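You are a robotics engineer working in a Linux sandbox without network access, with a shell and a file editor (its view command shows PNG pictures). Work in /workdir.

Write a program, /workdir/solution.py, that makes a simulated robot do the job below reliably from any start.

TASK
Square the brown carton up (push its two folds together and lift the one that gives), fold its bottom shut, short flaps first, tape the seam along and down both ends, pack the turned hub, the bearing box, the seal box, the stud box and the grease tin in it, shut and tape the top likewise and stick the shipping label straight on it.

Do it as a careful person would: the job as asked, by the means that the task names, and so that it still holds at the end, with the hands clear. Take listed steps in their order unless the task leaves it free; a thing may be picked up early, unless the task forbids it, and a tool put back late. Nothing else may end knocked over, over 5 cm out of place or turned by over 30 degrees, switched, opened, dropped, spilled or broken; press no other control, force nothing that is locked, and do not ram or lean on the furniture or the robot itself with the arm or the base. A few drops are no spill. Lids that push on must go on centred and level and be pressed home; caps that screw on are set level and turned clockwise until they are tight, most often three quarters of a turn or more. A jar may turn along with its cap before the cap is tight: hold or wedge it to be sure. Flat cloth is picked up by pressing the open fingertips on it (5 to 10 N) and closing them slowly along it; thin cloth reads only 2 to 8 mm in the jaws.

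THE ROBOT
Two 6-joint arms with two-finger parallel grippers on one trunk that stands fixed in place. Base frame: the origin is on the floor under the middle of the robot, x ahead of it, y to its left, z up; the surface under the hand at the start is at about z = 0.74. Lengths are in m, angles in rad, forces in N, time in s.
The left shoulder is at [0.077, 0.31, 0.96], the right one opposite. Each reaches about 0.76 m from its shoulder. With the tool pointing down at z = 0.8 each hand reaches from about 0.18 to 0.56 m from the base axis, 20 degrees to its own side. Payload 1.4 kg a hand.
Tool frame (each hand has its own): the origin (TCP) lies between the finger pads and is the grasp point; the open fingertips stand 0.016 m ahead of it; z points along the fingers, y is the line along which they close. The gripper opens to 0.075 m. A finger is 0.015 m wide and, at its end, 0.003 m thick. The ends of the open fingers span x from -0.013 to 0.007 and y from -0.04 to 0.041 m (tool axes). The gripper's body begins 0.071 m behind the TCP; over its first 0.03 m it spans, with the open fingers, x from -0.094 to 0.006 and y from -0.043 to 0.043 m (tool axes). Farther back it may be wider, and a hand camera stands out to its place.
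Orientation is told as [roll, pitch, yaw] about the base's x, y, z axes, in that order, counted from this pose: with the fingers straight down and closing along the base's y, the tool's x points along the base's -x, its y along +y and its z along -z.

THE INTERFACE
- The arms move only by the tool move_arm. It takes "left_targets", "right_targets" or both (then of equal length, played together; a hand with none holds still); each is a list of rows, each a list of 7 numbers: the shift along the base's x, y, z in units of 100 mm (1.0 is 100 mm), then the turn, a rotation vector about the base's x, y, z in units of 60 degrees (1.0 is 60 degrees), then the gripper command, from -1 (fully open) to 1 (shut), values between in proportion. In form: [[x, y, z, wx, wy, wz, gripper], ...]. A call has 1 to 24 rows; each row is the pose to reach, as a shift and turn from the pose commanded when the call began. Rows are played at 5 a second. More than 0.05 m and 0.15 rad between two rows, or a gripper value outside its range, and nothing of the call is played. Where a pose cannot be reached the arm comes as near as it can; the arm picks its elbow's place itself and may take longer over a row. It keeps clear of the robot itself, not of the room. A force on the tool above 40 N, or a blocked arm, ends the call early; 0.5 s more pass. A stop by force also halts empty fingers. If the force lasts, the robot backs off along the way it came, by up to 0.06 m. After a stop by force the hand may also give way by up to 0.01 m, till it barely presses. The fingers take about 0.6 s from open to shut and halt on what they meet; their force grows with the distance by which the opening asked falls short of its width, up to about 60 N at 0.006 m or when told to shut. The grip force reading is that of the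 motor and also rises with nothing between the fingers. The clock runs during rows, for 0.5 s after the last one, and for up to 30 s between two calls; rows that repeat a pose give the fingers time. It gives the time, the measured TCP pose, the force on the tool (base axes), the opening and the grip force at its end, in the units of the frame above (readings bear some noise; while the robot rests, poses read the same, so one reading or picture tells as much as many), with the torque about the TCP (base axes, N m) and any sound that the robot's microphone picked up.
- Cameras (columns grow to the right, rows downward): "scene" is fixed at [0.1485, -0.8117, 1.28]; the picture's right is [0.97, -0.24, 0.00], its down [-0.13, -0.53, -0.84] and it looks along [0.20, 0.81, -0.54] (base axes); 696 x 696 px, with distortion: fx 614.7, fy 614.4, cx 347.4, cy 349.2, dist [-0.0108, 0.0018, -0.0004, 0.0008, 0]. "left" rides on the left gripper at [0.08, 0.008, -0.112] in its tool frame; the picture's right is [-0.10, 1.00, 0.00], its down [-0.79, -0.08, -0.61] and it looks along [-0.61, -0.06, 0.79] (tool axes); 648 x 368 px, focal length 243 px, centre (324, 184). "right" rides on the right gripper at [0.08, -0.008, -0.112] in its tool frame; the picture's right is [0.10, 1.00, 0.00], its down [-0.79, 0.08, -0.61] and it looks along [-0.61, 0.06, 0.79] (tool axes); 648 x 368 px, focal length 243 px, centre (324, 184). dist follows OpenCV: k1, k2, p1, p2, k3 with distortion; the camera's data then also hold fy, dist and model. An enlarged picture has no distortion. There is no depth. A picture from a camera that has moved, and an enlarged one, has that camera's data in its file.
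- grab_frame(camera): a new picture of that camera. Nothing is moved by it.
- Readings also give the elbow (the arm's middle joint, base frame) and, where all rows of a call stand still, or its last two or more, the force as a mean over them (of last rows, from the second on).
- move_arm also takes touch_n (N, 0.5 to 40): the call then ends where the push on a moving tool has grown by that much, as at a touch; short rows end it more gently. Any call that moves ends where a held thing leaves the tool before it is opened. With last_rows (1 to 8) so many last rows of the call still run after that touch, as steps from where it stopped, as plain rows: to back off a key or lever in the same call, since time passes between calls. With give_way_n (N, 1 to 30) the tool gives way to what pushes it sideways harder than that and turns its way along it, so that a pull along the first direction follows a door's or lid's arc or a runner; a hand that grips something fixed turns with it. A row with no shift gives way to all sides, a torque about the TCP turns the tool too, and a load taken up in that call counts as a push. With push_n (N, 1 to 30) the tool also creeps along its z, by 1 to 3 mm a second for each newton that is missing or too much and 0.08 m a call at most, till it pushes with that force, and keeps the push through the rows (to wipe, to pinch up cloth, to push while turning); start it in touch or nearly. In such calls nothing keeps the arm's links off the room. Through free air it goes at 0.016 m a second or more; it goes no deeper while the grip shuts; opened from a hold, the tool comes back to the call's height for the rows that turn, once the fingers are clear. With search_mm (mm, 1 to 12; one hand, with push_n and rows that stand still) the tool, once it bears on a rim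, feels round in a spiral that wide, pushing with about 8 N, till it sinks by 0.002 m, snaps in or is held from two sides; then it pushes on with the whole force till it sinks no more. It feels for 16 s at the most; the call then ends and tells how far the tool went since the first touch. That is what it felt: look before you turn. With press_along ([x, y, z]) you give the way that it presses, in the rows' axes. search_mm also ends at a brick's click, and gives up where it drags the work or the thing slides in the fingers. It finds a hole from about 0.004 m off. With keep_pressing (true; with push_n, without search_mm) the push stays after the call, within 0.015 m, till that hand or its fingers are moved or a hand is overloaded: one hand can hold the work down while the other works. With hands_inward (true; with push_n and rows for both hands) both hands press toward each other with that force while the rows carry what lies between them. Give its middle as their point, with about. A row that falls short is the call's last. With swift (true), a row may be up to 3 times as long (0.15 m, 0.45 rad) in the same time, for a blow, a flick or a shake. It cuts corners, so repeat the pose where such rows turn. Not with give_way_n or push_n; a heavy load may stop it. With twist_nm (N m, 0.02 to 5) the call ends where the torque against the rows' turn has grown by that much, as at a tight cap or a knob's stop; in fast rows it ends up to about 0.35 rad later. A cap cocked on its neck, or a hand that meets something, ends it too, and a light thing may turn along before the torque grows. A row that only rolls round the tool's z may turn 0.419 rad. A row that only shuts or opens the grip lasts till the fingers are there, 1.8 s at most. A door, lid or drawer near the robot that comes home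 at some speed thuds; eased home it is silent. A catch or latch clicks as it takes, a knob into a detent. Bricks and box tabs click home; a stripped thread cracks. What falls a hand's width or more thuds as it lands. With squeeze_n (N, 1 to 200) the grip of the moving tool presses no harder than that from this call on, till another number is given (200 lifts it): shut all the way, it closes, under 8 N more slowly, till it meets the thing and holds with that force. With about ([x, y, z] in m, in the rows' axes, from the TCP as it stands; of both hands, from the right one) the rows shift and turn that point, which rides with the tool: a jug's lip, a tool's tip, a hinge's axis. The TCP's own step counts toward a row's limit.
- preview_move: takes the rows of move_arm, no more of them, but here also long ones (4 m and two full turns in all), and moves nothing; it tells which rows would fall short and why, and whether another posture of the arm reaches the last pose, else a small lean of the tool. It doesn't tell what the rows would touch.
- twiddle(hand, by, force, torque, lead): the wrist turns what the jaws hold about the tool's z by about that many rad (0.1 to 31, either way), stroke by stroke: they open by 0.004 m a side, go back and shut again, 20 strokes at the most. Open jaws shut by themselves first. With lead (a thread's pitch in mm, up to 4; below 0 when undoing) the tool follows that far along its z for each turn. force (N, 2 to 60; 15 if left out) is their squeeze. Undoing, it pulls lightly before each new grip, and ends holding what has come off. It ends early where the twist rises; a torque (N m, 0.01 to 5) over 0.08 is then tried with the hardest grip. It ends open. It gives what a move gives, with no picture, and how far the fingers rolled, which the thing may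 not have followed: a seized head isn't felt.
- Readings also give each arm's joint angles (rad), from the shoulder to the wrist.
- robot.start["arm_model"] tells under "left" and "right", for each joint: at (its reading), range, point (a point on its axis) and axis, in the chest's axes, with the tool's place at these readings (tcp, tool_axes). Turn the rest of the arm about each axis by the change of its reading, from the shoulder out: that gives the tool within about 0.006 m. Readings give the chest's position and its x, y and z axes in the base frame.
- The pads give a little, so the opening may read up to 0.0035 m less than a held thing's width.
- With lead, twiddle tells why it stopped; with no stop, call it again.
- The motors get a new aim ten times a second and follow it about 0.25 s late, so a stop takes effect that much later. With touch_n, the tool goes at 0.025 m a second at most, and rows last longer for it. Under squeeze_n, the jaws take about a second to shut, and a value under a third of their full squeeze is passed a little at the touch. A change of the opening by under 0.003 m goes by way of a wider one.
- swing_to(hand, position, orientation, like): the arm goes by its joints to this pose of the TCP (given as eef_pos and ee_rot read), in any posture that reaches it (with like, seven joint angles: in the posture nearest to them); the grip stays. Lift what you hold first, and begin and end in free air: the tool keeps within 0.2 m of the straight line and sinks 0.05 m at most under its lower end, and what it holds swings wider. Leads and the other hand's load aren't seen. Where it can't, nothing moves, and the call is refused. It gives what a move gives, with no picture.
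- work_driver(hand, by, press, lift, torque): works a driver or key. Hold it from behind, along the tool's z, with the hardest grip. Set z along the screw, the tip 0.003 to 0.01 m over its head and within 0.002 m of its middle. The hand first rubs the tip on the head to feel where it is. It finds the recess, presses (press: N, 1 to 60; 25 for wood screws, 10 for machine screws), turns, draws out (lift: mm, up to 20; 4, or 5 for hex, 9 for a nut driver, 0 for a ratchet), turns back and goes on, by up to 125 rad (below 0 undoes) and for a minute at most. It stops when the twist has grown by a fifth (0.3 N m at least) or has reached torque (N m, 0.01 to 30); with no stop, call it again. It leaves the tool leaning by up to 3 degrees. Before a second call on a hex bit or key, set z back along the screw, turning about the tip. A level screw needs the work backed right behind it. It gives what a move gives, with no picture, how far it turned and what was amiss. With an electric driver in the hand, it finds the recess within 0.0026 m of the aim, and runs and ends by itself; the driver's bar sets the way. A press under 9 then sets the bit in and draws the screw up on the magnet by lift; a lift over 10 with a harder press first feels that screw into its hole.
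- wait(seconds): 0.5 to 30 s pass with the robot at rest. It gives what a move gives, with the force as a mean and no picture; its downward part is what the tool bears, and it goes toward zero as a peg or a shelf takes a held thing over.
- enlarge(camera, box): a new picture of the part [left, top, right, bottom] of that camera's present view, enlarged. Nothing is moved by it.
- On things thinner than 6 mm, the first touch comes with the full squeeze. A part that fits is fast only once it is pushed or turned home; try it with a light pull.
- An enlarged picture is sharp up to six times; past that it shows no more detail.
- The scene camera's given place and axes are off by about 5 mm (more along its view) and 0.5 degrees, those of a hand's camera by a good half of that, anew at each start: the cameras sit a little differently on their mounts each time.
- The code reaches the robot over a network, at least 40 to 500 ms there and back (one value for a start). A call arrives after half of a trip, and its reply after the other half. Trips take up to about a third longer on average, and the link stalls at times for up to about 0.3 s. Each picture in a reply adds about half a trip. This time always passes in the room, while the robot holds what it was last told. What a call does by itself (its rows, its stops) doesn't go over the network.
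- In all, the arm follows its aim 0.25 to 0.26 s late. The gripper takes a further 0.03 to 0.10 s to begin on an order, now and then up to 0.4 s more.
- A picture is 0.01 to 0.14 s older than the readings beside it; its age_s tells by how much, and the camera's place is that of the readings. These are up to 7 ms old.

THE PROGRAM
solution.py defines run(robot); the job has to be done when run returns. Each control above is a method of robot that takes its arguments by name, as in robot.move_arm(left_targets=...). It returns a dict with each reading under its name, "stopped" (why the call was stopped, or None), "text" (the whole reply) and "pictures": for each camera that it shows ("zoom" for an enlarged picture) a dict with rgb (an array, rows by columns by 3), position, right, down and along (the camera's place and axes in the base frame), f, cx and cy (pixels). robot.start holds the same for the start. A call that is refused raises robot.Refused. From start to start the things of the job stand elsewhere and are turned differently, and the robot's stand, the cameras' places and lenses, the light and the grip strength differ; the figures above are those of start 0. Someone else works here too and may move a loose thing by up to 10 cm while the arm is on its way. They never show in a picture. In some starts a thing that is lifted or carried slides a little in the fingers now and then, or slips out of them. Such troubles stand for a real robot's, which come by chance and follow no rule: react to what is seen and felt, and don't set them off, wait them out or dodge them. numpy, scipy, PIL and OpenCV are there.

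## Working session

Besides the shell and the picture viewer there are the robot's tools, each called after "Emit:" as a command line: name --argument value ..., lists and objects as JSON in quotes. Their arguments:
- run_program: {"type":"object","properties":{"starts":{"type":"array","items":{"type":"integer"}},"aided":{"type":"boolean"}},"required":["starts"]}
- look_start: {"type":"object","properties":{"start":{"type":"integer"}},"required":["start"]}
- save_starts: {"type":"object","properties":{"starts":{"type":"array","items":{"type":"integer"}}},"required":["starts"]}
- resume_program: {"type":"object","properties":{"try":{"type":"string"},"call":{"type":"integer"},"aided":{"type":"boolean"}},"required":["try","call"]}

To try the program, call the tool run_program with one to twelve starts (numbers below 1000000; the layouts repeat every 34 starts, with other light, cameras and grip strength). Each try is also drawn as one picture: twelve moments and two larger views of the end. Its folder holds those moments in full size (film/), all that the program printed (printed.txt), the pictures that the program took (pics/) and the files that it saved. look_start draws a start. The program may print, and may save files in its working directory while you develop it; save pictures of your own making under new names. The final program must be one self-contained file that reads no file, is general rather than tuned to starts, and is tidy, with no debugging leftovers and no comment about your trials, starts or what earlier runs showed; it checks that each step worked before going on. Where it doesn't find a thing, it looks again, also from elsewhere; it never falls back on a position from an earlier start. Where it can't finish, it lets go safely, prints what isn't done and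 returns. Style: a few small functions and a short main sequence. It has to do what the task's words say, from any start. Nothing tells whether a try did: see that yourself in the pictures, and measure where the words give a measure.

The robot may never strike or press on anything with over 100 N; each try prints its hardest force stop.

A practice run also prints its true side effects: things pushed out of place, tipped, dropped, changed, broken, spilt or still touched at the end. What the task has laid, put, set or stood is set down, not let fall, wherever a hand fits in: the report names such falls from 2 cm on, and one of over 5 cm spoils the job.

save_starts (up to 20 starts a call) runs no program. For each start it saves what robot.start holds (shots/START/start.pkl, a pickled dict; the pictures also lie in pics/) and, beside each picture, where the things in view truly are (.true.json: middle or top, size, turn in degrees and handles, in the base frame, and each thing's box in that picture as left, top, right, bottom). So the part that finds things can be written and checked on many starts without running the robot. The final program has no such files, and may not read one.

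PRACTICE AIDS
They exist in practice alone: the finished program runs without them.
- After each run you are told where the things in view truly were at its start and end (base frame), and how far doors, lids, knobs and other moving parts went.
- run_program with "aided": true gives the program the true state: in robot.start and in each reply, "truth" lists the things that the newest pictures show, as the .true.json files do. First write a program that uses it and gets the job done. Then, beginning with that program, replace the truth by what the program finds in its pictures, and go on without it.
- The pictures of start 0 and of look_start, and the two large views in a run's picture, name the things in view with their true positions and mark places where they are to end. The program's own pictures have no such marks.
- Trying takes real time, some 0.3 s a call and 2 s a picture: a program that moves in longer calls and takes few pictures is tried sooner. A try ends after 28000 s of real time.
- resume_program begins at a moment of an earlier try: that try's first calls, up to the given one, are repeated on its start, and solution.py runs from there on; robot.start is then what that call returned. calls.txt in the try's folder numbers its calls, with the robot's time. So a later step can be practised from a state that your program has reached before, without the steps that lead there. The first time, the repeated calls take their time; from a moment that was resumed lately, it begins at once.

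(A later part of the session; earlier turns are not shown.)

```bash
cd /workdir && cat dev/tape.py
```

```text
GUN_BALLS = np.array([(0.037 + 0.03 * c, 0.0085 + 0.03 * s, 0, 0.03) for s, c in map(sincos, range(0, 360, 45))]
                     + [(0.1415, -0.0505, z, 0.014) for z in (-0.014, 0.014)] + [(0.115, -0.025, 0, 0.027)]
                     + [(u, -0.017, 0, 0.018) for u in (-0.138, -0.11, -0.08, -0.05)])
ROLLER, GUN_MASS = vec(0.1415, -0.0505, 0), vec(0.03, 0, 0)
Grasp = namedtuple('Grasp', 'at R')
REVERSED = Grasp(vec(-0.057, -0.017, 0), facing(0, 15, 180))
TOWING = [Grasp(vec(u, -0.017, 0), turn(X, -tilt) @ facing(0, lean))
          for u, lean, tilt in ((-0.07, 30, 0), (-0.09, 35, 0), (-0.11, 40, 0), (-0.12, 44, 8), (-0.12, 44, 16), (-0.12, 44, 24))]
ROLLER_WAY = ((0.165, -0.055, 90), (0.1, 0.016, 90), (0, 0.012, 85), (-0.075, 0.012, 40), (-0.13, 0.012, 25), (-0.12, -0.036, 25), (-0.175, -0.02, 70))


def grasp_aim(gun, grasp, up=0.0):
    return Aim(gun(*grasp.at[:2], GUN_HEIGHT + up), gun.R @ grasp.R, OPEN)


def hold_gun(rig, grasp):
    """From now on the right arm's aims place the roller."""
    rig.grasp, local = grasp, lambda p: (p - grasp.at) @ grasp.R
    rig.right.work_with(local(ROLLER), (4.2, local(GUN_MASS)), np.c_[local(GUN_BALLS[:, :3]), GUN_BALLS[:, 3]])


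def drooping(degrees):
    """The grasp after the gun has slid down in the fingers and turned by so much."""
    faced = turn(Y, -degrees)
    return Grasp(REVERSED.at + faced @ Z * np.interp(degrees, (8, 17), (-0.003, 0.018)), faced @ REVERSED.R)


def gun_droop(rig):
    """Roughly by how many degrees the gun has slid down in the fingers: the roll's red core then looks smaller from the hand."""
    R = rig.right
    held, R.held = R.held, R.held[:0]
    view, R.held = rig.eyes.hand(R), held
    outlines = cv2.findContours(np.uint8(view.open * view.share('red') > 0.5), cv2.RETR_EXTERNAL, cv2.CHAIN_APPROX_SIMPLE)[0]
    wide, high = max((cv2.boundingRect(outline)[2:] for outline in outlines), default=(1, 1))
    radius = min(wide ** 2 / (8 * high) + high / 2, 0.75 * wide) / view.K[0, 0]
    log('gun in hand %.3f' % radius, true_pitch(R.R @ REVERSED.R.T))  # DEV
    return np.interp(radius, (0.18, 0.31, 0.38), (58, 17, 0))


def check_droop(rig):
    if gun_droop(rig) > 8:
        raise Upset('the tape gun has slid in the hand')


def see_grasp(rig):
    """Measure how the gun sits in the hand, from the side and from ahead."""
    R = rig.right
    check_droop(rig)
    R.held, axes = R.held[:0], R.R @ REVERSED.R.T

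    def pose(x):
        turned = axes @ Rot.from_rotvec(x[3:]).as_matrix()
        return R.p + axes @ x[:3] - turned @ REVERSED.at, turned
    usual, views = vec(0.005, 0, 0.007, 0, 0, 0), [rig.eyes.close_up(pose(np.zeros(6))[0], 0.4), rig.eyes.hand(rig.left)]
    found = fit(views, lambda x: gun_solids(*pose(x)), usual, vec(0.01, 0.005, 0.01, 0.01, 0.1, 0.01), (24, 16, 10, 6, 4, 3))
    at, turned = pose(found.numbers if found.quality > 0.25 else usual)
    log('gun at q%.2f' % found.quality, found.numbers[:3] * 1000, np.degrees(found.numbers[3:]), 'err', TRUTH.get('red tape gun') and ((at - TRUTH['red tape gun']['centre']) @ axes * 1000).round())  # DEV
    hold_gun(rig, Grasp((R.p - at) @ turned, turned.T @ R.R))


def grip_gun(rig, grasp):
    """Close the right hand on the lying gun's handle."""
    R, before = rig.right, rig.gun
    R.work_with(np.zeros(3))
    rig.arrive({R: grasp_aim(before, grasp, 0.08)}, 'tape gun', lambda: see_gun(rig, before).off(before) > 0.025)
    rig.gun_home = rig.gun_home or rig.gun
    for up in (0.03, 0.0):
        rig.follow({R: [grasp_aim(rig.gun, grasp, up)]}, speed=0.1)
        rig.settle(R, within=0.002)
    rig.go(R, grip=SHUT, hold=3)
    if not 0.012 < R.width < 0.03:
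        raise Upset('the tape gun is not in the hand')


def release_gun(rig, spot):
    R = rig.right
    rig.go(R, grip=OPEN, hold=2)
    rig.shift(R, 0.08 * Z)
    R.work_with(FINGERTIP)
    see_gun(rig, spot)


def take_gun(rig):
    grip_gun(rig, REVERSED)
    hold_gun(rig, REVERSED)
    rig.blocks = {name: block for name, block in rig.blocks.items() if name not in ('roll', 'handle')}
    rig.shift(rig.right, 0.07 * Z, speed=0.1)
    check_droop(rig)


def lay_gun(rig, spot):
    """Set the gun down flat and let go; if it droops, the table turns it level."""
    R, droop = rig.right, gun_droop(rig)
    lying = lambda up: grasp_aim(spot, REVERSED, up)._replace(grip=SHUT)
    hold_gun(rig, drooping(droop))
    R.work_with(np.zeros(3), R.load, R.held)
    rig.travel({R: lying(0.05 + 0.2 * sincos(droop)[0])})
    rig.follow({R: [lying(0.025)]}, speed=0.08)
    rig.steer(R, X, Y)
    rig.follow({R: [lying(0.0)]}, speed=0.05)
    R.work_with(np.zeros(3))
    rig.grasp = None
    rig.go(R, speed=0.05, spin=0.2)
    release_gun(rig, spot)


def tow_gun(rig, goal):
    """Slide the lying gun along the table by its handle."""
    R = rig.right
    R.work_with(np.zeros(3))
    aims = lambda grasp: [grasp_aim(spot, grasp, up) for spot in (rig.gun, goal) for up in (0, 0.08)]
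    grasp, ease = rig.easiest(R, TOWING, aims, rig.others(('roll', 'handle')), 0.1)
    log('gun tow', grasp.at[0], ease)  # DEV
    grip_gun(rig, grasp)
    rig.follow({R: [grasp_aim(rig.gun.toward(goal, share), grasp)._replace(grip=SHUT) for share in (0.5, 1)]}, speed=0.08, spin=0.3)
    rig.steer(R, X, Y)
    rig.go(R, hold=1)
    release_gun(rig, goal)


def gun_rest(rig):
    """A place far to the right where the gun can be taken both ways."""
    R, near = rig.right, rig.others(('table', 'carton', 'roll', 'handle'))

    def eases(spot):
        yield 10 * (spot(-0.1)[0] - rig.low[0]) + 0.1
        yield 10 * gap(np.c_[spot(0, 0, GUN_HEIGHT) + GUN_BALLS[:, :3] @ spot.R.T, GUN_BALLS[:, 3]], near + [rig.carton.hull()])
        yield from (rig.ease(R, grasp_aim(spot, grasp, up), near) for grasp in (REVERSED, TOWING[0]) for up in (0, 0.08))
    R.work_with(np.zeros(3))
    rests = [Spot((x, y), way) for y in np.arange(-0.72, -0.5, 0.02) for way in range(20, 80, 10) for x in rig.low[0] + vec(0.1, 0.07, 0.13)]
    rest, ease = best_of(rests, eases, 0.12)
    log('gun rest', rest.at, rest.heading, ease)  # DEV
    R.work_with(FINGERTIP)
    return rest


def move_gun(rig, spot):
    until(rig, 'move the tape gun', lambda: not rig.grasp and rig.gun.off(spot) < 0.025, lambda: (lay_gun if rig.grasp else tow_gun)(rig, spot))


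def roller_aim(rig, carton, u, z, dip, push=np.zeros(3)):
    """The aim for the roller at u along the seam and z over the top, the gun's head dipped by so many degrees; a low handle twists the wrist."""
    twist = turn(Z, np.interp(dip, (40, 80), (-1.5, 0)))
    return Aim(carton.spot(u, 0, carton.rim + 0.002 + z), carton.spot.R @ twist @ turn(Y, dip) @ turn(X, 90) @ rig.grasp.R, SHUT, push)


def astride_aim(carton, up, width, press=0.0, back=0.0):
    """The aim for the left hand with a finger on each long flap."""
    return Aim(carton.spot(-0.075 - back, 0, carton.rim + 0.002 + up), facing(carton.spot.heading, 40), jaws(width), -press * Z)


def steadying_aim(carton, up=0.0, press=0.0, against=0.0):
    """The aim for the left hand on the far long flap, out of the gun's way."""
    return Aim(carton.spot(-0.035, 0.018, carton.rim + 0.002 + up), facing(carton.spot.heading - 60, 60, 45), SHUT, -press * Z - against * carton.spot.a)


def is_shut(carton):
    return min(carton.flaps[[0, 2]]) > 66


def hold_flaps(rig):
    """Press both long flaps flat with the left hand, while the gun waits at the right end."""
    L, R = rig.arms
    carton = arrive(rig, {L: astride_aim(rig.carton, 0.085, 0.075), R: roller_aim(rig, rig.carton, LONG / 2 + 0.06, -0.035, 90)})
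    rig.settle(L)
    for step in (((0.045, 0.075), (0.03, 0.075, 5), (0.022, 0.066, 9)), ((0.012, 0.052, 13),), ((0.002, 0.03, 16),) * 2):
        rig.follow({L: [astride_aim(carton, *pose) for pose in step]}, speed=0.06)
    carton = see_carton(rig, carton.bent((0, 2), 89), carton.bent((0, 2), 55))
    if min(carton.flaps[[0, 2]]) < 55 or L.at[2] > L.aim.at[2] + 0.009:
        raise Upset('the long flaps do not go down')


def run_tape(rig):
    """Run the roller up one end, along the seam and down the other end, and cut the tape there."""
    L, R = rig.arms
    carton, box, end = rig.carton, rig.carton.spot, (LONG + BOARD) / 2 + 0.012
    a, height = box.a, carton.rim + 0.002

    def roll(poses, push, *free):
        for pose in poses:
            rig.follow({R: [roller_aim(rig, carton, *pose, push)]}, speed=0.05, spin=0.4)
            rig.steer(R, box.n, *free)
            log('gun', ((R.at - box(0, 0, height)) @ box.R * 1000).round(), (R.force @ box.R).round(), rig.reply.get('heard', ''))  # DEV

    rig.follow({R: [roller_aim(rig, carton, end + 0.018, -0.055, 90)]}, speed=0.06)
    see_grasp(rig)
    rig.follow({R: [roller_aim(rig, carton, end + 0.01, -0.055, 90)]}, speed=0.06)
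    rig.settle(R, within=0.003)
    roll([(end, z, 90) for z in (-0.055, -0.035, -0.012)], -6 * a, Z)
    roll([(end, 0.004, 90), (end - 0.012, 0.016, 90)], -1.5 * a)
    rig.follow({L: [astride_aim(carton, 0.002, 0.03, 13)]})
    roll([(end - 0.02, 0.012, 90)], -4 * Z, a)
    roll([(u, 0.012, 85) for u in (0.08, 0.055, 0.03, 0.0)], -8 * Z, a)
    shot(rig, 'half', box(0, 0, height), .35)  # DEV
    rig.follow({L: [astride_aim(carton, 0.005, 0.03), astride_aim(carton, 0.035, 0.03, 0, 0.01), Aim(box(-0.1, 0.09, height + 0.05), steadying_aim(carton).R),
                    Aim(box(-0.03, 0.12, height + 0.05), grip=SHUT)]}, speed=0.12)
    roll([(-0.025, 0.012, 70), (-0.05, 0.012, 55), (-0.075, 0.012, 40)], -8 * Z, a)
    roll([(-0.09, 0.012, 32), (-0.1, 0.012, 32)], -8 * Z, a)
    roll([(-0.1, 0.014, 28), (-end - 0.01, 0.012, 25)], 0 * a, a, Z)
    rig.follow({L: [steadying_aim(carton, 0.025)]}, speed=0.12)
    rig.settle(L, within=0.003)
    rig.follow({L: [steadying_aim(carton, 0, 15)]}, speed=0.05)
    shot(rig, 'steady', box(0, 0, height), .35)  # DEV
    roll([(-end - 0.01, -0.004, 25), (-end - 0.006, -0.014, 25)], 0 * a, a, Z)
    roll([(-end, -0.014, 25)], 3 * a, Z)
    rig.follow({L: [steadying_aim(carton, 0, 15, 3)]}, speed=0.05)
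    roll([(-end, z, 25) for z in (-0.016, -0.028, -0.038)] + [(-end, -0.048, 33)], 7 * a, Z)
    shot(rig, 'finish', box(-end, 0, height), .25)  # DEV
    roll([(-end, -0.056, 48), (-end - 0.004, -0.056, 58)], 4 * a, Z)
    rig.follow({L: [steadying_aim(carton, 0, 15)], R: [roller_aim(rig, carton, -end - 0.01, -0.056, 62)]}, speed=0.05)
    roll([(-end - 0.03, -0.05, 65), (-end - 0.06, -0.02, 70), (-end - 0.06, 0.04, 70)], 0 * a)
    rig.follow({L: [steadying_aim(carton, 0.004), steadying_aim(carton, 0.05)]}, speed=0.1)
    see_carton(rig, carton.bent((0, 2), 90), carton.bent((0, 2), 50))


def is_taped(rig):
    """Whether the long flaps stay down and the tape is seen along the seam and down both ends."""
    (L, R), box, top = rig.arms, rig.carton.spot, rig.carton.rim + 0.002
    if rig.grasp or not is_shut(rig.carton):
        return False
    rig.travel({L: Aim(box(-0.15, 0.07, top + 0.09), facing(box.heading - 20, 30), SHUT),
                R: Aim(box(0.17, -0.065, top + 0.11), facing(box.heading + 115, 20), SHUT)})
    box = see_carton(rig).spot
    views = [rig.eyes.close_up(box(0, 0, top), 0.35), rig.eyes.hand(L), rig.eyes.hand(R)]
    log('shot', last_pic())  # DEV
    stretches = [([box(u, 0, top) for u in np.linspace(-0.09, 0.09, 10)], Z)]
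    stretches += [([box(end * (LONG + BOARD) / 2, 0, top - z) for z in (0.016, 0.026, 0.036)], end * box.a) for end in (1, -1)]
    return min([taped_share(views, np.array(points), normal, box.n) for points, normal in stretches]) > 0.85


def tape(rig):
    def step():
        park(rig, rig.left)
        move_gun(rig, rig.gun_rest)
        fold_longs(rig)
        bring(rig, rig.taping)
        park(rig, rig.left)
        take_gun(rig)
        hold_flaps(rig)
        run_tape(rig)
        park(rig, rig.left)
        move_gun(rig, rig.gun_rest)
    until(rig, 'tape the seam', lambda: is_taped(rig), step, 6)
```

```bash
cd /workdir && cat dev/box.py
```

```text
def parked(arm):
    return Aim(arm.shoulder + (0.3, 0.2 * arm.shoulder[1], 0.06), facing(0, 20), OPEN)


def park(rig, *arms):
    rig.travel({arm: parked(arm) for arm in arms})


def arrive(rig, goals):
    before = rig.carton.spot
    rig.arrive(goals, 'carton', lambda: see_carton(rig).spot.off(before) > 0.025)
    return rig.carton


def withdraw(rig):
    """Draw the hands back and up from whatever they touch; a hand that has lost its load counts as empty."""
    for arm in rig.arms:
        if not len(arm.held) or arm.load[0] and arm.width < 0.008:
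            arm.work_with(FINGERTIP)
            rig.grasp = rig.grasp if arm is rig.left else None
        back = arm.at + 0.01 * Z - 0.04 * arm.R[:, 2] * (not len(arm.held))
        arm.trim = np.zeros(6)
        with suppress(Upset):
            if not len(arm.held) and arm.aim.grip == SHUT and arm.width > 0.004:
                rig.go(arm, arm.at, grip=jaws(arm.width + 0.02), hold=2)
            rig.follow({arm: [Aim(arm.at), Aim(back), Aim(back + 0.06 * Z)][:3 if arm.at[2] < TABLE + 0.27 else 1]}, speed=0.08)


def until(rig, task, done, step, tries=5):
    """Repeat a step till it has done its work."""
    for left in range(tries, -1, -1):
        try:
            if done():
                return
            if left:
                step()
        except Upset as trouble:
            log('note', task, trouble)  # DEV
            withdraw(rig)
            see_carton(rig, rig.carton, *rig.carton.variants())
    raise Stuck(f'could not {task}')


def drag_holds(rig, flat, goal):
    """For each arm, where on the flat carton and how a fingertip can drag it; and how easy that is."""
    near, holds, least = rig.others(('table', 'carton', *GOODS)), {}, np.inf
    for arm, places in zip(rig.arms, (((-0.06, 0), (-0.085, -0.04), (-0.085, -0.09)), ((0.17, 0), (0.13, 0)))):
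        styles = [(uv, facing(heading(flat.toward(goal, 0.5)(*uv) - arm.shoulder), lean)) for lean in (32, 42, 50, 22, 10) for uv in places]
        holds[arm], ease = rig.easiest(arm, styles, lambda s: [Aim(spot(*s[0], z), s[1], SHUT) for spot in (flat, goal) for z in (0.013, 0.06)], near, 0.2)
        least = min(least, ease)
    return holds, least


def drag_flat(rig, goal):
    """Slide the flat carton under two fingertips."""
    L, R = rig.arms
    flat = rig.carton.base
    holds = drag_holds(rig, flat, goal)[0]
    pull = lambda uv: 2.5 * (goal(*uv) - flat(*uv)) / max(np.linalg.norm(goal(*uv) - flat(*uv)), 0.02)
    aims = lambda spot, z, press=0, drag=0: {
        arm: Aim(spot(*uv, z), faced, SHUT, drag * pull(uv) - press * Z) for arm, (uv, faced) in holds.items()}
    both = lambda steps, **how: rig.follow({arm: [step[arm] for step in steps] for arm in holds}, **how)
    flat = arrive(rig, aims(flat, 0.06)).base
    both([aims(flat, 0.03)])
    rig.settle(L, R)
    both([aims(flat, 0.013), aims(flat, 0.013, 6)], speed=0.06, hold=1)
    both([aims(flat.toward(goal, s), 0.013, 6, 1) for s in np.linspace(0, 1, 6)], speed=0.07, hold=1)
    for _ in range(2):
        for arm in holds:
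            rig.steer(arm, X, Y)
        both([aims(goal, 0.013, 6, 1)], hold=1)
    both([aims(goal, 0.013, 6), aims(goal, 0.016), aims(goal, 0.07)], speed=0.1)
    see_carton(rig, flat_carton(goal), flat_carton(flat))


def opening_hands(rig, flat, gaping):
    """How the left hand is to pin the lip and draw it back, how the right one is to lift the fold, and how easy that is."""
    L, R = rig.arms
    near = rig.others(('table', 'carton'))
    space = {0: room(rig, [flat.block((0.36, 0.27, 0.08), 0.076, 0.013)]) + 0.02}
    if gaping:
        space = {back: room(rig, [flat.block((0.45, 0.245, 0.15), 0.032, 0.013 - back)]) - 0.02 for back in (0, 0.02, 0.04)}
    pins = [(facing(flat.heading + 90 - off, lean, -90), back) for back in space for off in (15, 25, 35, 45, 55)
            for lean in ((38, 34, 30, 42) if gaping else (28, 24, 33))]
    hooks = [facing(flat.heading + 175, lean, -90) for lean in (38, 33, 28, 23)]

    def eases(pin):
        faced, back = pin
        yield min(space[back], 30 * (flat(0.018, -0.102 - back)[0] - rig.low[0]) - 0.2)
        yield rig.ease(L, Aim(flat(0.018, -0.132, 0.02), faced, SHUT), near)
        yield from (rig.ease(L, Aim(flat(0.018, -0.105 - by), faced, SHUT, -14 * Z), near) for by in {0, back})
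    pin, left = best_of(pins, eases, 0.08)
    hook, right = rig.easiest(R, hooks, lambda faced: [Aim(flat(u, -0.03, z), faced, jaws(0.04)) for u, z in ((0.3, 0), (0, 0.09))], near, 0.15)
    return *pin, hook, min(left, right)


def swing_open(rig):
    """Pin the lower flap with the left hand; the right pushes the right fold in and lifts it.

    Of a flat carton only a narrow lip can be pinned, so it is opened a little. Once it gapes, it is drawn
    clear of the things behind it and opened fully."""
    L, R = rig.arms
    flat, wall = rig.carton.base, rig.carton.wall
    gaping = wall > 5
    arc = lambda angle, r: hinge + r * (sincos(angle)[0] * Z + sincos(angle)[1] * flat.a)
    pin, drawn, hook, ease = opening_hands(rig, flat, gaping)
    log('hook', np.degrees(np.arccos(-hook[2, 2])).round(), 'pin', np.degrees(np.arccos(-pin[2, 2])).round(), heading(pin[:, 2]).round(), drawn, round(ease, 2))  # DEV
    R.work_with(FINGERTIP - 0.02 * Y)
    hinge = flat(0.105, -0.03)
    flat = arrive(rig, {L: Aim(flat(0.018, -0.132, 0.06), pin, SHUT), R: Aim(arc(max(wall - 25, 0), 0.175) + 0.07 * Z, hook, jaws(0.04))}).base
    lip, hinge, n = flat(0.018, -0.132), flat(0.105, -0.03), flat.n
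    fold = arc(max(wall - 25, 0), 0.175)
    rig.follow({L: [Aim(lip + 0.02 * Z)], R: [Aim(fold + 0.02 * Z)]}, speed=0.1)
    rig.settle(L, R)
    if gaping:
        lip[2], hinge[2] = rig.floors
        rig.follow({L: [Aim(lip + 0.012 * Z), Aim(lip + 0.028 * n + 0.01 * Z)], R: [Aim(arc(max(wall - 25, 2), 0.175))] * 2}, speed=0.05)
        rig.settle(L, within=0.002)
        lip = lip - drawn * n
        hold = lip + 0.03 * n + 0.002 * Z
        drawing = [Aim(hold + drawn * n, push=-7 * Z), Aim(hold, push=-7 * Z - 1.5 * n)]
        rig.follow({L: drawing * (drawn > 0) + [Aim(hold, push=-14 * Z)]}, speed=0.03, spin=0.15, hold=1)
    else:
        rig.follow({L: [Aim(lip, push=-2 * Z)], R: [Aim(fold, push=-2 * Z)]}, speed=0.03, hold=1)
        lip[2], hinge[2] = rig.floors = L.at[2], R.at[2]
        rig.follow({L: [Aim(lip + 0.02 * Z), Aim(lip + 0.005 * Z)], R: [Aim(arc(0, 0.175) + 0.025 * Z)] * 2}, speed=0.04)
        rig.settle(L, within=0.001)
        hold = lip + 0.028 * n + 0.002 * Z
        rig.follow({L: [Aim(lip + 0.016 * n + 0.005 * Z), Aim(lip + 0.028 * n, push=n - 3 * Z), Aim(hold, push=n - 13 * Z)]},
                   speed=0.03, spin=0.15, hold=1)
    log('lip height', 1000 * (L.at[2] - lip[2]), rig.floors)  # DEV
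    flat = see_carton(rig, rig.carton._replace(spot=rig.carton.spot.moved(0, (L.at - flat(0, -0.114)) @ n))).base
    hinge = flat(0.105, -0.03, hinge[2] - TABLE)
    inward = unit((L.at - arc(0, 0.15)) * (1, 1, 0))
    if gaping:
        steps = [(max(wall - 25, 2), 0.165, 0)] + [(angle, 0.139, 2) for angle in np.arange(max(wall - 10, 4), 66, 5)]
        steps += [(angle, 0.135, 3) for angle in range(70, 141, 10)]
        rig.follow({L: [Aim(hold, push=-14 * Z - 0.7 * push * inward) for _, _, push in steps],
                    R: [Aim(arc(angle, r), push=push * inward) for angle, r, push in steps]}, speed=0.06, hold=1)
        shot(rig, 'max', flat(0, 0, .05))  # DEV
        rig.robot.wait(seconds=5)
        back = [arc(angle, 0.135) for angle in range(130, 69, -10)] + [arc(60, 0.15), arc(60, 0.17), arc(60, 0.2)]
    else:
        rig.follow({R: [Aim(arc(0, 0.17) + 0.02 * Z), Aim(arc(0, 0.17), push=-Z),
                        Aim(arc(0, 0.143), push=3 * inward - Z)]}, speed=0.04, hold=1)
        hinge = R.at - 0.148 * flat.a
        rig.follow({R: [Aim(arc(angle, 0.145), push=2.5 * inward) for angle in range(5, 36, 5)]}, speed=0.03, hold=5)
        shot(rig, 'gape', flat(0, 0, .05))  # DEV
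        back = [arc(15, 0.148), arc(8, 0.165), arc(15, 0.18)]
    rig.follow({R: [Aim(at) for at in back], L: [Aim(hold, push=-13 * Z)] * len(back)}, speed=0.08)
    rig.follow({L: [Aim(L.at + 0.006 * Z - 0.003 * n), Aim(lip + 0.02 * Z), Aim(lip + 0.06 * Z)]}, speed=0.08)
    R.work_with(FINGERTIP)
    see_carton(rig, *map(rig.carton.opened, (75, 45, 15) if gaping else (12, 2)))


def square(rig):
    def step():
        if rig.carton.wall <= 5 and rig.carton.base.off(rig.opening) > 0.02:
            drag_flat(rig, rig.opening)
        else:
            swing_open(rig)
    until(rig, 'square the carton up', lambda: rig.carton.wall > 62, step, 9)


class Carry:
    """A way to clamp the carton's end walls, lift it, roll it about its length and set it down as the goal shows.

    The left hand's two fingertips turn the carton; the right hand's tip is the pivot. One that stays lying is only slid."""

    def __init__(self, rig, carton, goal, lifted=True):
        self.carton, self.goal, self.roll = carton, goal, 90 * (carton.standing != goal.standing)
        self.lift = 0.025 if self.roll else 0.012 * goal.standing * lifted
        marks = [(0, 0.035), (1, 0.035)] + [(share, 0) for share in np.linspace(0, 1, 7)]
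        middle = (carton.spot.heading + goal.spot.heading) / 2
        spins = sorted(range(-105, 121, 15), key=lambda spin: abs(spin - self.roll))
        pivots = lambda way, side: [(way + side * off, lean, spin) for off in (0, 15, 30, 45, 60) for lean in (60, 50, 70) for spin in (0, -45, 45, -90, 90)]
        styles = ([(0, lean, spin) for spin in spins for lean in (65, 75, 55, 88)] if self.lift else pivots(middle, 1), pivots(middle + 180, -1))
        near = [rig.others(['carton']) + [Block(spot(0, 0, z), spot.R, vec(0.098, 0.14, 0.14))]
                for spot, _, z in (self.place(share) for share, _ in marks)]
        self.styles, self.ease = {}, np.inf
        for arm, choices in zip(rig.arms, styles):
            eases = lambda style: (rig.ease(arm, self.aim(arm, style, *mark), blocks) for mark, blocks in zip(marks, near))
            self.styles[arm], ease = best_of(choices, eases, 0.15)
            self.ease = min(self.ease, ease)

    def place(self, share):
        done = np.clip(1.5 * share - 0.25, 0, 1)
        sine, cosine = sincos(self.roll * done)
        height = self.carton.middle * cosine + self.goal.middle * sine + self.lift * min(1, 6 * share, 6 - 6 * share)
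        return self.carton.spot.toward(self.goal.spot, done), self.roll * done, height

    def aim(self, arm, style, share, away=0.0, press=0.0):
        spot, turned, z = self.place(share)
        end = -1 if arm.name == 'left' else 1
        aim = Aim(spot(end * (LONG / 2 + away), 0, z), facing(*style), SHUT, -end * press * spot.a)
        if end < 0 < self.lift:
            return aim._replace(R=turn(spot.a, style[2] - turned) @ facing(spot.heading, style[1]), grip=jaws(0.06))
        return aim


def carry(rig, goal):
    way, force = Carry(rig, rig.carton, goal), 4.5 if rig.goods else 7
    if way.ease < 0.03:
        way = max(way, Carry(rig, rig.carton, goal, False), key=lambda each: each.ease)
    log('carry', list(way.styles.values()), '%.2f' % way.ease)  # DEV
    both = lambda steps, **how: rig.follow({arm: [way.aim(arm, style, *s) for s in steps] for arm, style in way.styles.items()}, **how)
    way.carton = arrive(rig, {arm: way.aim(arm, style, 0, 0.035) for arm, style in way.styles.items()})
    both([(0, 0.02)])
    rig.settle(*rig.arms)
    both([(0, 0.002), (0, 0, force)], speed=0.04, hold=1)
    try:
        both([(share, 0, force) for share in np.linspace(0, 1, 19)[1:]], speed=0.1, spin=0.5, hold=1)
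        shot(rig, 'down', goal.spot(0, 0, .1))  # DEV
        both([(1, 0.002), (1, 0.035)], speed=0.05)
    except Upset as trouble:
        log('note carry', trouble)  # DEV
        withdraw(rig)
    see_carton(rig, goal, way.carton)


def bring(rig, station):
    """Have the standing carton at a station, its walls square; they may spring back a little."""
    def step():
        carry(rig, rig.carton._replace(spot=station, wall=90))
        slack.append(12)
    slack = [7]
    until(rig, 'move the carton', lambda: rig.carton.spot.off(station) < 0.03 and abs(rig.carton.wall - 90) < slack[-1], step, 4)


def roll_over(rig, station):
    """Give the carton a quarter turn about its length, so that the side toward the robot comes up."""
    def step():
        goal = rig.carton.rolled(station)
        there, ease = rig.carton._replace(spot=station), Carry(rig, rig.carton, goal).ease
        cramped = rig.carton.spot.off(station) > 0.03 and ease < 0.1 and Carry(rig, rig.carton, there).ease > ease
        carry(rig, there if cramped else goal)
    was = rig.carton.standing
    until(rig, 'turn the carton over', lambda: rig.carton.standing != was, step, 4)


def flap_tip(hinge, out, angle, lever):
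    """A point on a flap that is folded inward by an angle."""
    sine, cosine = sincos(angle)
    return hinge + lever * (cosine * Z - sine * out)


def short_aim(carton, arm, style, angle, effort=0.85, lever=0.06):
    """The aim for a fingertip on a short flap at an angle; it pushes inward, or outward if the effort is negative."""
    out, (sine, cosine) = carton.spot.a * (-1 if arm.name == 'left' else 1), sincos(angle)
    force = effort * (angle * effort >= 0) * min(2.5 + 0.058 * abs(angle), 7)
    faced = facing(heading(-out) + style[0], np.interp(angle, (0, 135), (style[1], 30)) if effort >= 0 else style[1] - 18, style[2])
    return Aim(flap_tip(carton.spot(0, 0.008, carton.rim) + 0.107 * out, out, angle, lever), faced, SHUT, -force * (cosine * out + sine * Z))


def short_styles(rig, carton, poses=((-25,), (30,), (70,), (140,))):
    near = rig.others(['carton']) + [carton.spot.block((LONG - 0.01, WIDE - 0.01, carton.rim - 0.05))]
    return {arm: rig.easiest(arm, [(off, lean, roll) for off in offs for lean in (55, 45, 35) for roll in (0, -20, 20)],
                             lambda style: [short_aim(carton, arm, style, *pose) for pose in poses], near, 0.06)
            for arm, offs in zip(rig.arms, ((0, 10, 20), (0, -10, -20, -30, -40)))}


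def work_short(rig, start, ready, bend, dwell, leave, outcomes):
    """Bend both short flaps at once, so that the pushes cancel, and keep them bent for a while."""
    styles = short_styles(rig, rig.carton, [ready] + bend[::2])
    log('fold', list(styles.values()))  # DEV
    aims = lambda pose: {arm: short_aim(rig.carton, arm, style, *pose) for arm, (style, _) in styles.items()}
    both = lambda poses, **how: rig.follow({arm: [aims(pose)[arm] for pose in poses] for arm in rig.arms}, **how)
    arrive(rig, aims(start))
    both([ready], speed=0.12)
    rig.settle(*rig.arms)
    both(bend, speed=0.06, spin=0.3, hold=1)
    rig.robot.wait(seconds=dwell)
    shot(rig, 'max', rig.carton.spot(0, 0, .1))  # DEV
    both(leave, speed=0.1)
    see_carton(rig, *(rig.carton.bent((1, 3), angle) for angle in outcomes))


def fold_short(rig):
    """The short flaps spring back, so they are folded well past level."""
    bring(rig, rig.folding)
    first = min(rig.carton.flaps[1], rig.carton.flaps[3], 0)
    work_short(rig, (first - 15, 0, 0.11), (first - 25,), [(angle,) for angle in (*np.arange(first, 55, 15), 60, 80, 100, 120, 140)],
               6, [(120, 0), (90, 0), (60, 0), (30, 0), (15, 0, 0.1)], (88, 60, 20))


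def spread_short(rig):
    """Bend the short flaps outward, so that a hand fits in."""
    bring(rig, rig.folding)
    first, idle = max(rig.carton.flaps[1], rig.carton.flaps[3], 0), -1e-3
    work_short(rig, (first + 20, idle, 0.11), (first + 30, idle), [(angle, -0.6) for angle in np.linspace(first, -80, 6)],
               2, [(-50, idle), (-20, idle), (10, idle), (10, idle, 0.11)], (-35, -10))


def long_aim(hinge, out, style, angle, lever=0.06):
    aside = np.interp(angle, (50, 90), (0, 0.025)) * np.cross(Z, out)
    faced = facing(heading(-out) + style[0], np.interp(angle, (0, 70), (style[1], 42)), style[2])
    return Aim(flap_tip(hinge, out, angle, lever) + aside, faced, SHUT)


def long_styles(rig, carton):
    near = rig.others(['carton']) + [carton.spot.block((LONG - 0.01, WIDE - 0.01, carton.middle))]
    aims = lambda side: lambda style: [long_aim(carton.spot(0, 0.08 * side, carton.rim), side * carton.spot.n, style, angle) for angle in (-25, 30, 90)]
    styles = [(off, lean, roll) for off in (45, 55, 65, 35) for lean in (55, 45, 65) for roll in (0, -20, 20)]
    return {arm: rig.easiest(arm, styles, aims(side), near, 0.06) for arm, side in zip(rig.arms, (1, -1))}


def fold_long(rig):
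    """Crease the far flap while the right hand backs the carton, then the near one while the left holds it down."""
    L, R = rig.arms
    bring(rig, rig.taping)
    styles, box = long_styles(rig, rig.carton), rig.carton.spot
    log('fold', list(styles.values()))  # DEV
    n, outs = box.n, {L: box.n, R: -box.n}
    hinges_of = lambda carton: {arm: carton.spot(0, 0, carton.rim + 0.003) + 0.08 * out for arm, out in outs.items()}
    aim = lambda arm, *pose: long_aim(hinges[arm], outs[arm], styles[arm][0], *pose)
    backing = lambda *pose: aim(R, *pose)._replace(R=facing(box.heading + 110, 55))

    def fold(worker, helper, hold, give, angle):
        out, force, lever, start = outs[worker], 4.5, 0.055, hinges[worker] - (helper.at @ n) * n
        for _ in range(8):
            sine, cosine = sincos(angle)
            hinge = lambda: start + (helper.at @ n) * n - give * (0.3 + 0.7 * cosine) * out
            hinges[worker] = hinge()
            rig.follow({worker: [aim(worker, min(angle + 22, 90), lever)._replace(push=-force * (cosine * out + sine * Z))],
                        helper: [hold._replace(push=hold.push + force * cosine * out)]}, speed=0.06, hold=1)
            reach = worker.at - hinge()
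            before, angle = angle, max(np.degrees(np.arctan2(-reach @ out, reach[2])), 0)
            log('note %.0f %.0f r%.3f' % (angle, force, np.hypot(reach @ out, reach[2])))  # DEV
            if angle > 80:
                return
            force = min(force + (2 if angle < before + 10 else 0.8), 13)
            lever = np.clip(lever + 0.6 * (0.058 - np.hypot(reach @ out, reach[2])), 0.035, 0.068)

    hinges, (near, far) = hinges_of(rig.carton), np.clip(rig.carton.flaps[[0, 2]], 0, 55)
    hinges = hinges_of(arrive(rig, {L: aim(L, far - 15, 0.11), R: backing(-50, 0.05)}))
    rig.follow({L: [aim(L, far - 25)], R: [backing(-45, 0.035)]}, speed=0.12)
    rig.settle(L, R)
    sine, cosine = sincos(far)
    rig.follow({L: [aim(L, far, 0.055)._replace(push=-2 * (cosine * n + sine * Z))],
                R: [backing(near, 0.025)._replace(push=2 * cosine * n)]}, speed=0.05, hold=1)
    hinges[L] = hinges[L] + ((R.at - R.aim.at) @ n) * n
    fold(L, R, Aim(R.aim.at), 0.014, far)
    hinges[R] = hinges[L] - 0.16 * n
    pin = aim(L, 90)._replace(at=L.at, push=-(13 if rig.carton.flaps[4] > 45 else 10) * Z)
    rig.follow({L: [pin] * 2, R: [backing(-40, 0.045), aim(R, near - 15)]}, speed=0.08)
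    fold(R, L, pin, 0.006, near)
    rig.robot.wait(seconds=4)
    shot(rig, 'folded', box(0, 0, .15), .35)  # DEV
    rig.follow({arm: [aim(arm, *pose) for pose in ((75,), (50,), (20, 0.1))] for arm in rig.arms}, speed=0.1)
    see_carton(rig, *(rig.carton.bent((0, 2), angles) for angles in ((50, 50), (10, 50), (10, 10))))


def fold_shorts(rig):
    until(rig, 'fold the short flaps', lambda: min(rig.carton.flaps[[1, 3]]) > 79, lambda: fold_short(rig), 4)


def fold_longs(rig):
    until(rig, 'fold the long flaps', lambda: min(rig.carton.flaps[[0, 2]]) > 41, lambda: fold_long(rig), 4)
```

```bash
cd /workdir && cat dev/rig.py dev/main.py dev/plan.py
```

```text
class Stuck(Exception):
    """A step that cannot be done."""


class Upset(Stuck):
    """A step that went amiss and may be tried again."""


def blend(a, b, share):
    """The aim that share of the way from aim a to aim b."""
    R = Rot.from_rotvec(share * rotvec(b.R @ a.R.T)).as_matrix() @ a.R
    return Aim(a.at + share * (b.at - a.at), R, b.grip, a.push + share * (b.push - a.push))


def after(last, aim):
    """An aim in which what was left out stays as it was."""
    return Aim(*(old if new is None else new for old, new in zip(last, aim)))


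def steps_between(a, b, speed, spin):
    """How many rows it takes from one pose to another."""
    return int(np.ceil(5 * max(np.linalg.norm(b[0] - a[0]) / speed,
                               np.linalg.norm(rotvec(b[1] @ a[1].T)) / spin, 0.01)))


class Rig:
    """Both arms and the cameras."""

    def __init__(self, robot):
        self.robot = robot
        self.left, self.right = Arm('left', robot.start), Arm('right', robot.start)
        self.arms = (self.left, self.right)
        self.reply, self.eyes, self.goods, self.grasp, self.gun_home = robot.start, Eyes(robot, self.arms), {}, None, None
        self.blocks = {'table': Block(vec(0.6, 0, TABLE - 0.1), np.eye(3), vec(0.4, 1, 0.1)),
                       'bench': Block(vec(0, 0, 0.77), np.eye(3), vec(0.165, 0.48, 0.1))}

    def note(self, reply):
        self.reply = reply
        for arm in self.arms:
            arm.read(reply)
        return reply

    def play(self, aims, **options):
        """Play equally many aims for one or both arms as rows; a call that ends early is an upset."""
        rows, last = {arm: [] for arm in aims}, {arm: arm.sent for arm in aims}
        for step in zip(*aims.values()):
            step = [arm.reachable(aim) for arm, aim in zip(aims, step)]
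            sent = {arm: arm.command(aim) for arm, aim in zip(aims, step)}
            count = max(steps_between(last[arm], sent[arm], 0.245, 0.74) for arm in aims)
            for arm, aim in zip(aims, step):
                ends = [Aim(*pose, aim.grip, aim.push) for pose in (last[arm], sent[arm])]
                rows[arm] += [(blend(*ends, (k + 1) / count), aim) for k in range(count)]
            last = sent
        for first in range(0, len(rows[arm]), 24):
            targets = {arm.name + '_targets': [
                [*((row.at - arm.sent[0]) * 10).tolist(), *(rotvec(row.R @ arm.sent[1].T) / np.radians(60)).tolist(),
                 row.grip] for row, _ in part[first:first + 24]] for arm, part in rows.items()}
            reply = self.note(self.robot.move_arm(**targets, **options))
            for arm, part in rows.items():
                row, arm.aim = part[first:first + 24][-1]
                arm.sent = row[:2]
                self.trace(arm, reply)  # DEV
            trouble = reply['stopped'] or next((key for key in reply if 'out of reach' in key or 'leant on' in key), None)
            if trouble:
                for arm in self.arms if reply['stopped'] else rows:
                    self.relax(arm)
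                raise Upset(trouble)

    def relax(self, arm):
        """Command an arm to stand where it is, so that the next rows start from a known pose."""
        with suppress(self.robot.Refused):
            angles = Rot.from_matrix(arm.told[1] @ DOWN).as_euler('xyz')
            told = arm.told
            self.note(self.robot.swing_to(hand=arm.name, position=arm.told[0].tolist(), orientation=angles.tolist(),
                                          like=np.insert(arm.readings, 2, 0).tolist()))
        arm.reset(arm.aim.grip)
        arm.sent, arm.trim = told, np.zeros(6)
        self.trace(arm, self.reply)  # DEV

    def follow(self, paths, speed=0.2, spin=0.7, hold=0, **options):
        """Move arms together in straight lines through equally many aims each."""
        aims = {arm: [arm.aim] for arm in paths}
        for step in zip(*paths.values()):
            legs = {arm: (aims[arm][-1], after(aims[arm][-1], to)) for arm, to in zip(paths, step)}
            count = max(steps_between(arm.command(a), arm.command(b), speed, spin) for arm, (a, b) in legs.items())
            for arm, (a, b) in legs.items():
                aims[arm] += [blend(a, b, (k + 1) / count) for k in range(count)]
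        self.play({arm: part[1:] + part[-1:] * hold for arm, part in aims.items()}, **options)

    def others(self, but=()):
        return [block for name, block in self.blocks.items() if name not in but]

    @contextmanager
    def ignoring(self, names):
        known, self.blocks = self.blocks, {name: block for name, block in self.blocks.items() if name not in names}
        yield
        self.blocks = known

    def ease(self, arm, aim, blocks):
        """How freely an arm stands at an aim: the room of its joints (rad) or of its body (dm), whichever is less."""
        q, room = arm.solve(*arm.tool(aim))
        if room < 0:
            return room
        sent = arm.balls(q + arm.bias(aim, q) if aim.push.any() else q - arm.offset, aim.grip) - np.r_[arm.shift, 0]
        return min(room, 10 * gap(arm.balls(q, aim.grip)[:-2], blocks), 10 * gap(sent, [self.blocks['bench']]))

    def easiest(self, arm, styles, aims, blocks, enough):
        """Of several styles, each of which gives some aims, the first easy enough or else the easiest; and its ease."""
        return best_of(styles, lambda style: (self.ease(arm, aim, blocks) for aim in aims(style)), enough)

    def partner(self, arm, margin=0.0):
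        """Blocks that fill the other arm."""
        other = self.arms[arm is self.left]
        balls = other.body(other.q, SHUT)[1:len(other.held) + 22:2]
        return [Block(ball[:3], np.eye(3), np.full(3, ball[3] + margin)) for ball in balls]

    def apart(self, *aims):
        """How far (dm) the two arms stay from each other at their aims."""
        left, right = (arm.body(arm.solve(*arm.tool(aim))[0], aim.grip) for arm, aim in zip(self.arms, aims))
        return 10 * (np.linalg.norm(left[:, None, :3] - right[:, :3], axis=2) - left[:, 3:] - right[:, 3]).min()

    def route(self, arm, goal, margin):
        """Joint angles that lead an arm round the known things and the other arm to a goal."""
        blocks = self.others() + self.partner(arm, margin)
        ends = (arm.aim, goal)
        vias = [arm.reachable(aim._replace(at=aim.at + up * Z - back * aim.R[:, 2]))
                for aim in ends for up, back in ((0.05, 0), (0.11, 0), (0.18, 0), (0.02, 0.06), (0.1, 0.08))]
        midway = blend(*ends, 0.5)
        vias += [arm.reachable(aim._replace(at=midway.at + up * Z)) for aim, up in ((midway, 0.02), (midway, 0.07), (goal, 0.01), (arm.aim, 0.01))]
        vias += [Aim(arm.shoulder + (x, y, 0.08), facing(np.degrees(np.arctan2(y, x)), 35))
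                 for x, y in ((0.36, 0), (0.3, -0.2), (0.3, 0.2))]
        nodes = np.array([arm.confined(arm.solve(*arm.tool(aim))[0], 0.03) for aim in (*ends, *vias)])
        room = lambda q: gap(arm.balls(q, goal.grip), blocks)
        need = np.minimum([room(q) - 0.003 for q in nodes[:2]], 0.025)
        length = np.linalg.norm((nodes[:, None] - nodes) * (2, 2, 2, 1, 1, 0.5), axis=2) + 0.2
        cost = length + [2 * arm.load[0] * (arm.chain(q)[0][2] - TABLE) ** 2 for q in nodes]
        tried = set()
        while True:
            before = shortest_path(cost, indices=1, return_predecessors=True)[1]
            way = [0]
            while way[-1] != 1:
                way.append(before[way[-1]])
            fresh = [leg for leg in zip(way, way[1:]) if leg not in tried]
            if not fresh:
                return nodes[way]
            for i, j in fresh:
                tried |= {(i, j), (j, i)}
                steps = np.linspace(nodes[i], nodes[j], int(length[i, j] / 0.1) + 2)
                wanted = np.min([need[k] + 0.06 * np.linalg.norm(steps - nodes[k], axis=1) for k in (0, 1)], axis=0)
                lack = (np.minimum(wanted, 0.025) - [room(q) for q in steps]).max()
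                cost[(i, j), (j, i)] += 2000 * max(lack, 0)

    def lead(self, arm, goal, margin):
        """Move an arm through free air by its joints, which keeps the way within reach."""
        way = self.route(arm, goal, margin)
        poses = [arm.chain(q)[:2] for a, b in zip(way, way[1:])
                 for q in np.linspace(a, b, int(np.abs((b - a) * (1.4, 1.4, 1.4, 1, 1, 1)).max() / 0.13) + 2)[1:]]
        arm.trim = np.zeros(6)
        self.play({arm: [Aim(p + R @ arm.tip, R, goal.grip) for p, R in poses[:-1]] + [goal]})

    def sidestep(self, arm):
        """Shift an arm that has come too near the trunk or the other arm to where it has more room."""
        robot, things, grip = self.partner(arm, 0.055) + [self.blocks['bench']], self.others(), arm.aim.grip
        need = min(gap(arm.balls(arm.q, grip), things), 0.01)

        def room(aim):
            q, joints = arm.solve(*arm.tool(aim))
            return gap(arm.balls(q, grip), robot) + 10 * min(gap(arm.balls(q, grip), things) - need, 0) + min(joints - 0.03, 0)
        if gap(arm.balls(arm.q, grip), robot) < 0.02 and not arm.aim.push.any():
            with suppress(Upset):
                self.follow({arm: [max((Aim(arm.at + 0.05 * way, arm.aim.R) for way in BALL), key=room)]}, speed=0.1)

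    def travel(self, goals):
        """Bring arms to their goals, one after the other."""
        goals = {arm: arm.reachable(after(arm.aim, goal)) for arm, goal in goals.items()}
        crowded = lambda arm: -gap(arm.balls(arm.solve(*arm.tool(goals[arm]))[0], SHUT), self.partner(arm))
        for margin in (0.01, 0.04, 0.06, 0.07):
            try:
                for arm in sorted(goals, key=crowded):
                    if not all(map(np.allclose, goals[arm], arm.aim)):
                        self.lead(arm, goals[arm], margin)
                return
            except Upset as trouble:
                if margin > 0.06 or 'out of reach' not in str(trouble):
                    raise
                for arm in self.arms:
                    self.sidestep(arm)

    def arrive(self, goals, what, has_moved):
        """Bring hands near a thing and look whether it still stands where it stood, which may take them away again."""
        self.travel(goals)
        if has_moved():
            raise Upset(f'the {what} has been moved')
        self.travel(goals)

    def go(self, arm, at=None, R=None, grip=None, push=np.zeros(3), **options):
        self.follow({arm: [Aim(at, R, grip, push)]}, **options)

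    def shift(self, arm, by, **options):
        self.go(arm, arm.aim.at + by, **options)

    def steer(self, arm, *ways):
        """Allow, in the next moves, for how far an arm has strayed along directions in which nothing holds it."""
        arm.trim = arm.trim + 0.7 * np.r_[sum(((arm.aim.at - arm.at) @ way) * way for way in ways), np.zeros(3)]

    def settle(self, *arms, within=0.0015, tries=3):
        """Take out sag and friction, so that arms in free air stand where they were sent."""
        for done in range(tries):
            off = {arm: np.r_[arm.tool(arm.aim)[0] - arm.p, rotvec(arm.aim.R @ arm.R.T)] for arm in arms}
            off = {arm: error for arm, error in off.items()
                   if np.linalg.norm(error[:3]) > within or np.linalg.norm(error[3:]) > 0.025}
            if not off:
                return
            for arm, error in off.items():
                if done and np.linalg.norm(error[:3]) > 0.016:
                    raise Upset(f'the {arm.name} hand is held up')
                arm.trim = arm.trim + 0.8 * error
            self.play({arm: [arm.aim] for arm in off})




def make_room(rig):
    """Put the tape gun and the goods out of the way of the work."""
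    rig.gun_rest = gun_rest(rig)
    move_gun(rig, rig.gun_rest)
    stow(rig, plan_stations(rig))


def turn_upright(rig):
    for _ in range(2):
        roll_over(rig, rig.folding)


def put_gun_back(rig):
    park(rig, rig.left)
    move_gun(rig, rig.gun_home or rig.gun)


def let_go(rig):
    """Set down what the hands hold and take them away from the work."""
    with suppress(Stuck, rig.robot.Refused):
        withdraw(rig)
        if rig.grasp:
            lay_gun(rig, rig.gun_rest)
        for arm in rig.arms:
            if len(arm.held):
                set_down(rig, arm)
    with suppress(Stuck, rig.robot.Refused):
        park(rig, *rig.arms)


STEPS = (('find the things', survey),
         ('make room', make_room),
         ('square the carton up', square),
         ('stand it bottom up', lambda rig: roll_over(rig, rig.folding)),
         ('fold the short bottom flaps', fold_shorts),
         ('fold the long bottom flaps', fold_longs),
         ('tape the bottom', tape),
         ('turn the carton upright', turn_upright),
         ('pack the goods', pack),
         ('fold the short top flaps', fold_shorts),
         ('fold the long top flaps', fold_longs),
         ('tape the top', tape),
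         ('stick the label on', stick_label),
         ('put the tape gun back', put_gun_back))


SEALED = np.repeat([0.0, 90.0], 4)


def near_spots(x, y, way, ways):
    """Spots round a favoured one, the nearest first."""
    spots = [Spot((x + dx, y + dy), way + by) for dx in np.arange(-0.04, 0.101, 0.02) for dy in np.arange(-0.16, 0.121, 0.02) for by in ways]
    return sorted(spots, key=Spot((x, y), way).off)


def room(rig, blocks):
    """How far (dm) some blocks stay from the things that remain in their places."""
    return 10 * clearance(blocks, rig.others(('table', 'carton', *GOODS)))


def footing(rig, spot):
    """How far (dm) a standing carton stays from the table's near edge."""
    return 10 * (cuboid(spot.block((LONG, WIDE, HIGH)))[:, 0].min() - rig.low[0])


def both_ends_up(spot):
    return Carton(spot, True, 90, np.zeros(8)), Carton(spot, True, 90, SEALED)


def opening_station(rig):
    def eases(spot):
        yield 30 * (min(spot(0.018, -0.132)[0], spot(0.28, -0.03)[0]) - rig.low[0]) - 0.2
        yield from (opening_hands(rig, spot.moved(0, v), gaping)[-1] for gaping, v in ((False, 0), (True, 0.014)))
        yield drag_holds(rig, rig.carton.base, spot)[1]
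        tube = flat_carton(spot.moved(0, 0.02)).opened(90)
        yield Carry(rig, tube, tube._replace(spot=rig.folding)).ease
    return best_of(near_spots(max(rig.low[0] + 0.15, 0.43), -0.17, -90, (0, -10, 10, -20, 20, -30)), eases, 0.07)


def folding_station(rig):
    """Where the short flaps are folded and the goods are packed."""
    def eases(spot):
        upturned, upright = both_ends_up(spot)
        yield footing(rig, spot) - 0.08
        yield room(rig, upright.bent((1, 3), -80).boards()) - 0.1
        yield room(rig, upturned._replace(standing=False).boards()) - 0.05
        yield from (rig.ease(rig.right, berth_aim(upright, name, up, 0), rig.others(['carton', 'table'])) for name in BERTHS for up in (0, 0.09))
        for carton, first in ((upright, -60), (upturned, -25)):
            yield from (ease for _, ease in short_styles(rig, carton, ((first,), (30,), (70,), (140,))).values())
        taped, lying = both_ends_up(rig.taping), upright._replace(standing=False)
        yield from (Carry(rig, *ends).ease for ends in ((lying, upturned), (taped[0], lying), (lying, upright), (upright, taped[1]), (upturned, taped[0])))
    return best_of(near_spots(max(rig.low[0] + 0.13, 0.41), -0.17, -85, (0, -10, 10, -20)), eases, 0.06)


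def taping_station(rig):
    """Where the long flaps are folded and taped."""
    L, R = rig.arms

    def eases(spot):
        yield np.interp(footing(rig, spot), (-0.35, -0.25, -0.06), (-0.1, 0.03, 0.06))
        yield room(rig, both_ends_up(spot)[1].boards()) - 0.1
        for carton in both_ends_up(spot)[::-1]:
            near = rig.others(['carton', 'roll', 'handle'])
            yield from (rig.ease(L, aim, near) for aim in (steadying_aim(carton, 0, 15, 3), astride_aim(carton, 0, 0.03, 16)))
            hold_gun(rig, REVERSED)
            rolling = [roller_aim(rig, carton, *pose) for pose in ROLLER_WAY]
            rolling = [rig.ease(R, aim, near) for aim in rolling] + [rig.apart(steadying_aim(carton), aim) - 0.42 for aim in rolling[-3:-1]]
            R.work_with(FINGERTIP)
            rig.grasp = None
            yield from rolling
            yield from (ease for _, ease in long_styles(rig, carton).values())
        yield from (Carry(rig, carton, carton).ease for carton in both_ends_up(spot))
    return best_of(near_spots(max(rig.low[0] + 0.12, 0.4), -0.2, -50, (0, 8, 15, -8)), eases, 0.06)


def labelling_station(rig):
    def eases(spot):
        carton = rig.carton._replace(spot=spot)
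        yield footing(rig, spot) + 0.12
        yield room(rig, carton.boards()) - 0.1
        yield label_style(rig, carton)[1]
        yield Carry(rig, rig.carton, carton).ease
    return best_of(near_spots(*rig.carton.spot.at[:2], rig.carton.spot.heading, (0, -10, 10)), eases, 0.06)


def plan_stations(rig):
    """Choose where to work on the carton; gives the zones that have to be free of goods."""
    with rig.ignoring(GOODS):
        rig.taping, c = taping_station(rig)
        rig.folding, b = folding_station(rig)
        rig.opening, a = opening_station(rig)
    log('plan', *('%.2f,%.2f,%.0f e%.2f |' % (*s.at[:2], s.heading, e) for s, e in ((rig.opening, a), (rig.folding, b), (rig.taping, c))))  # DEV
    dragged = [rig.carton.base.toward(rig.opening, share).block((0.39, 0.27, 0.1), 0.075) for share in (0.3, 0.6, 1)]
    return dragged + [rig.opening.block((0.38, 0.32, 0.1), 0, -0.01), rig.folding.block((0.4, 0.24, 0.1)), rig.taping.block((0.36, 0.22, 0.1))]
```

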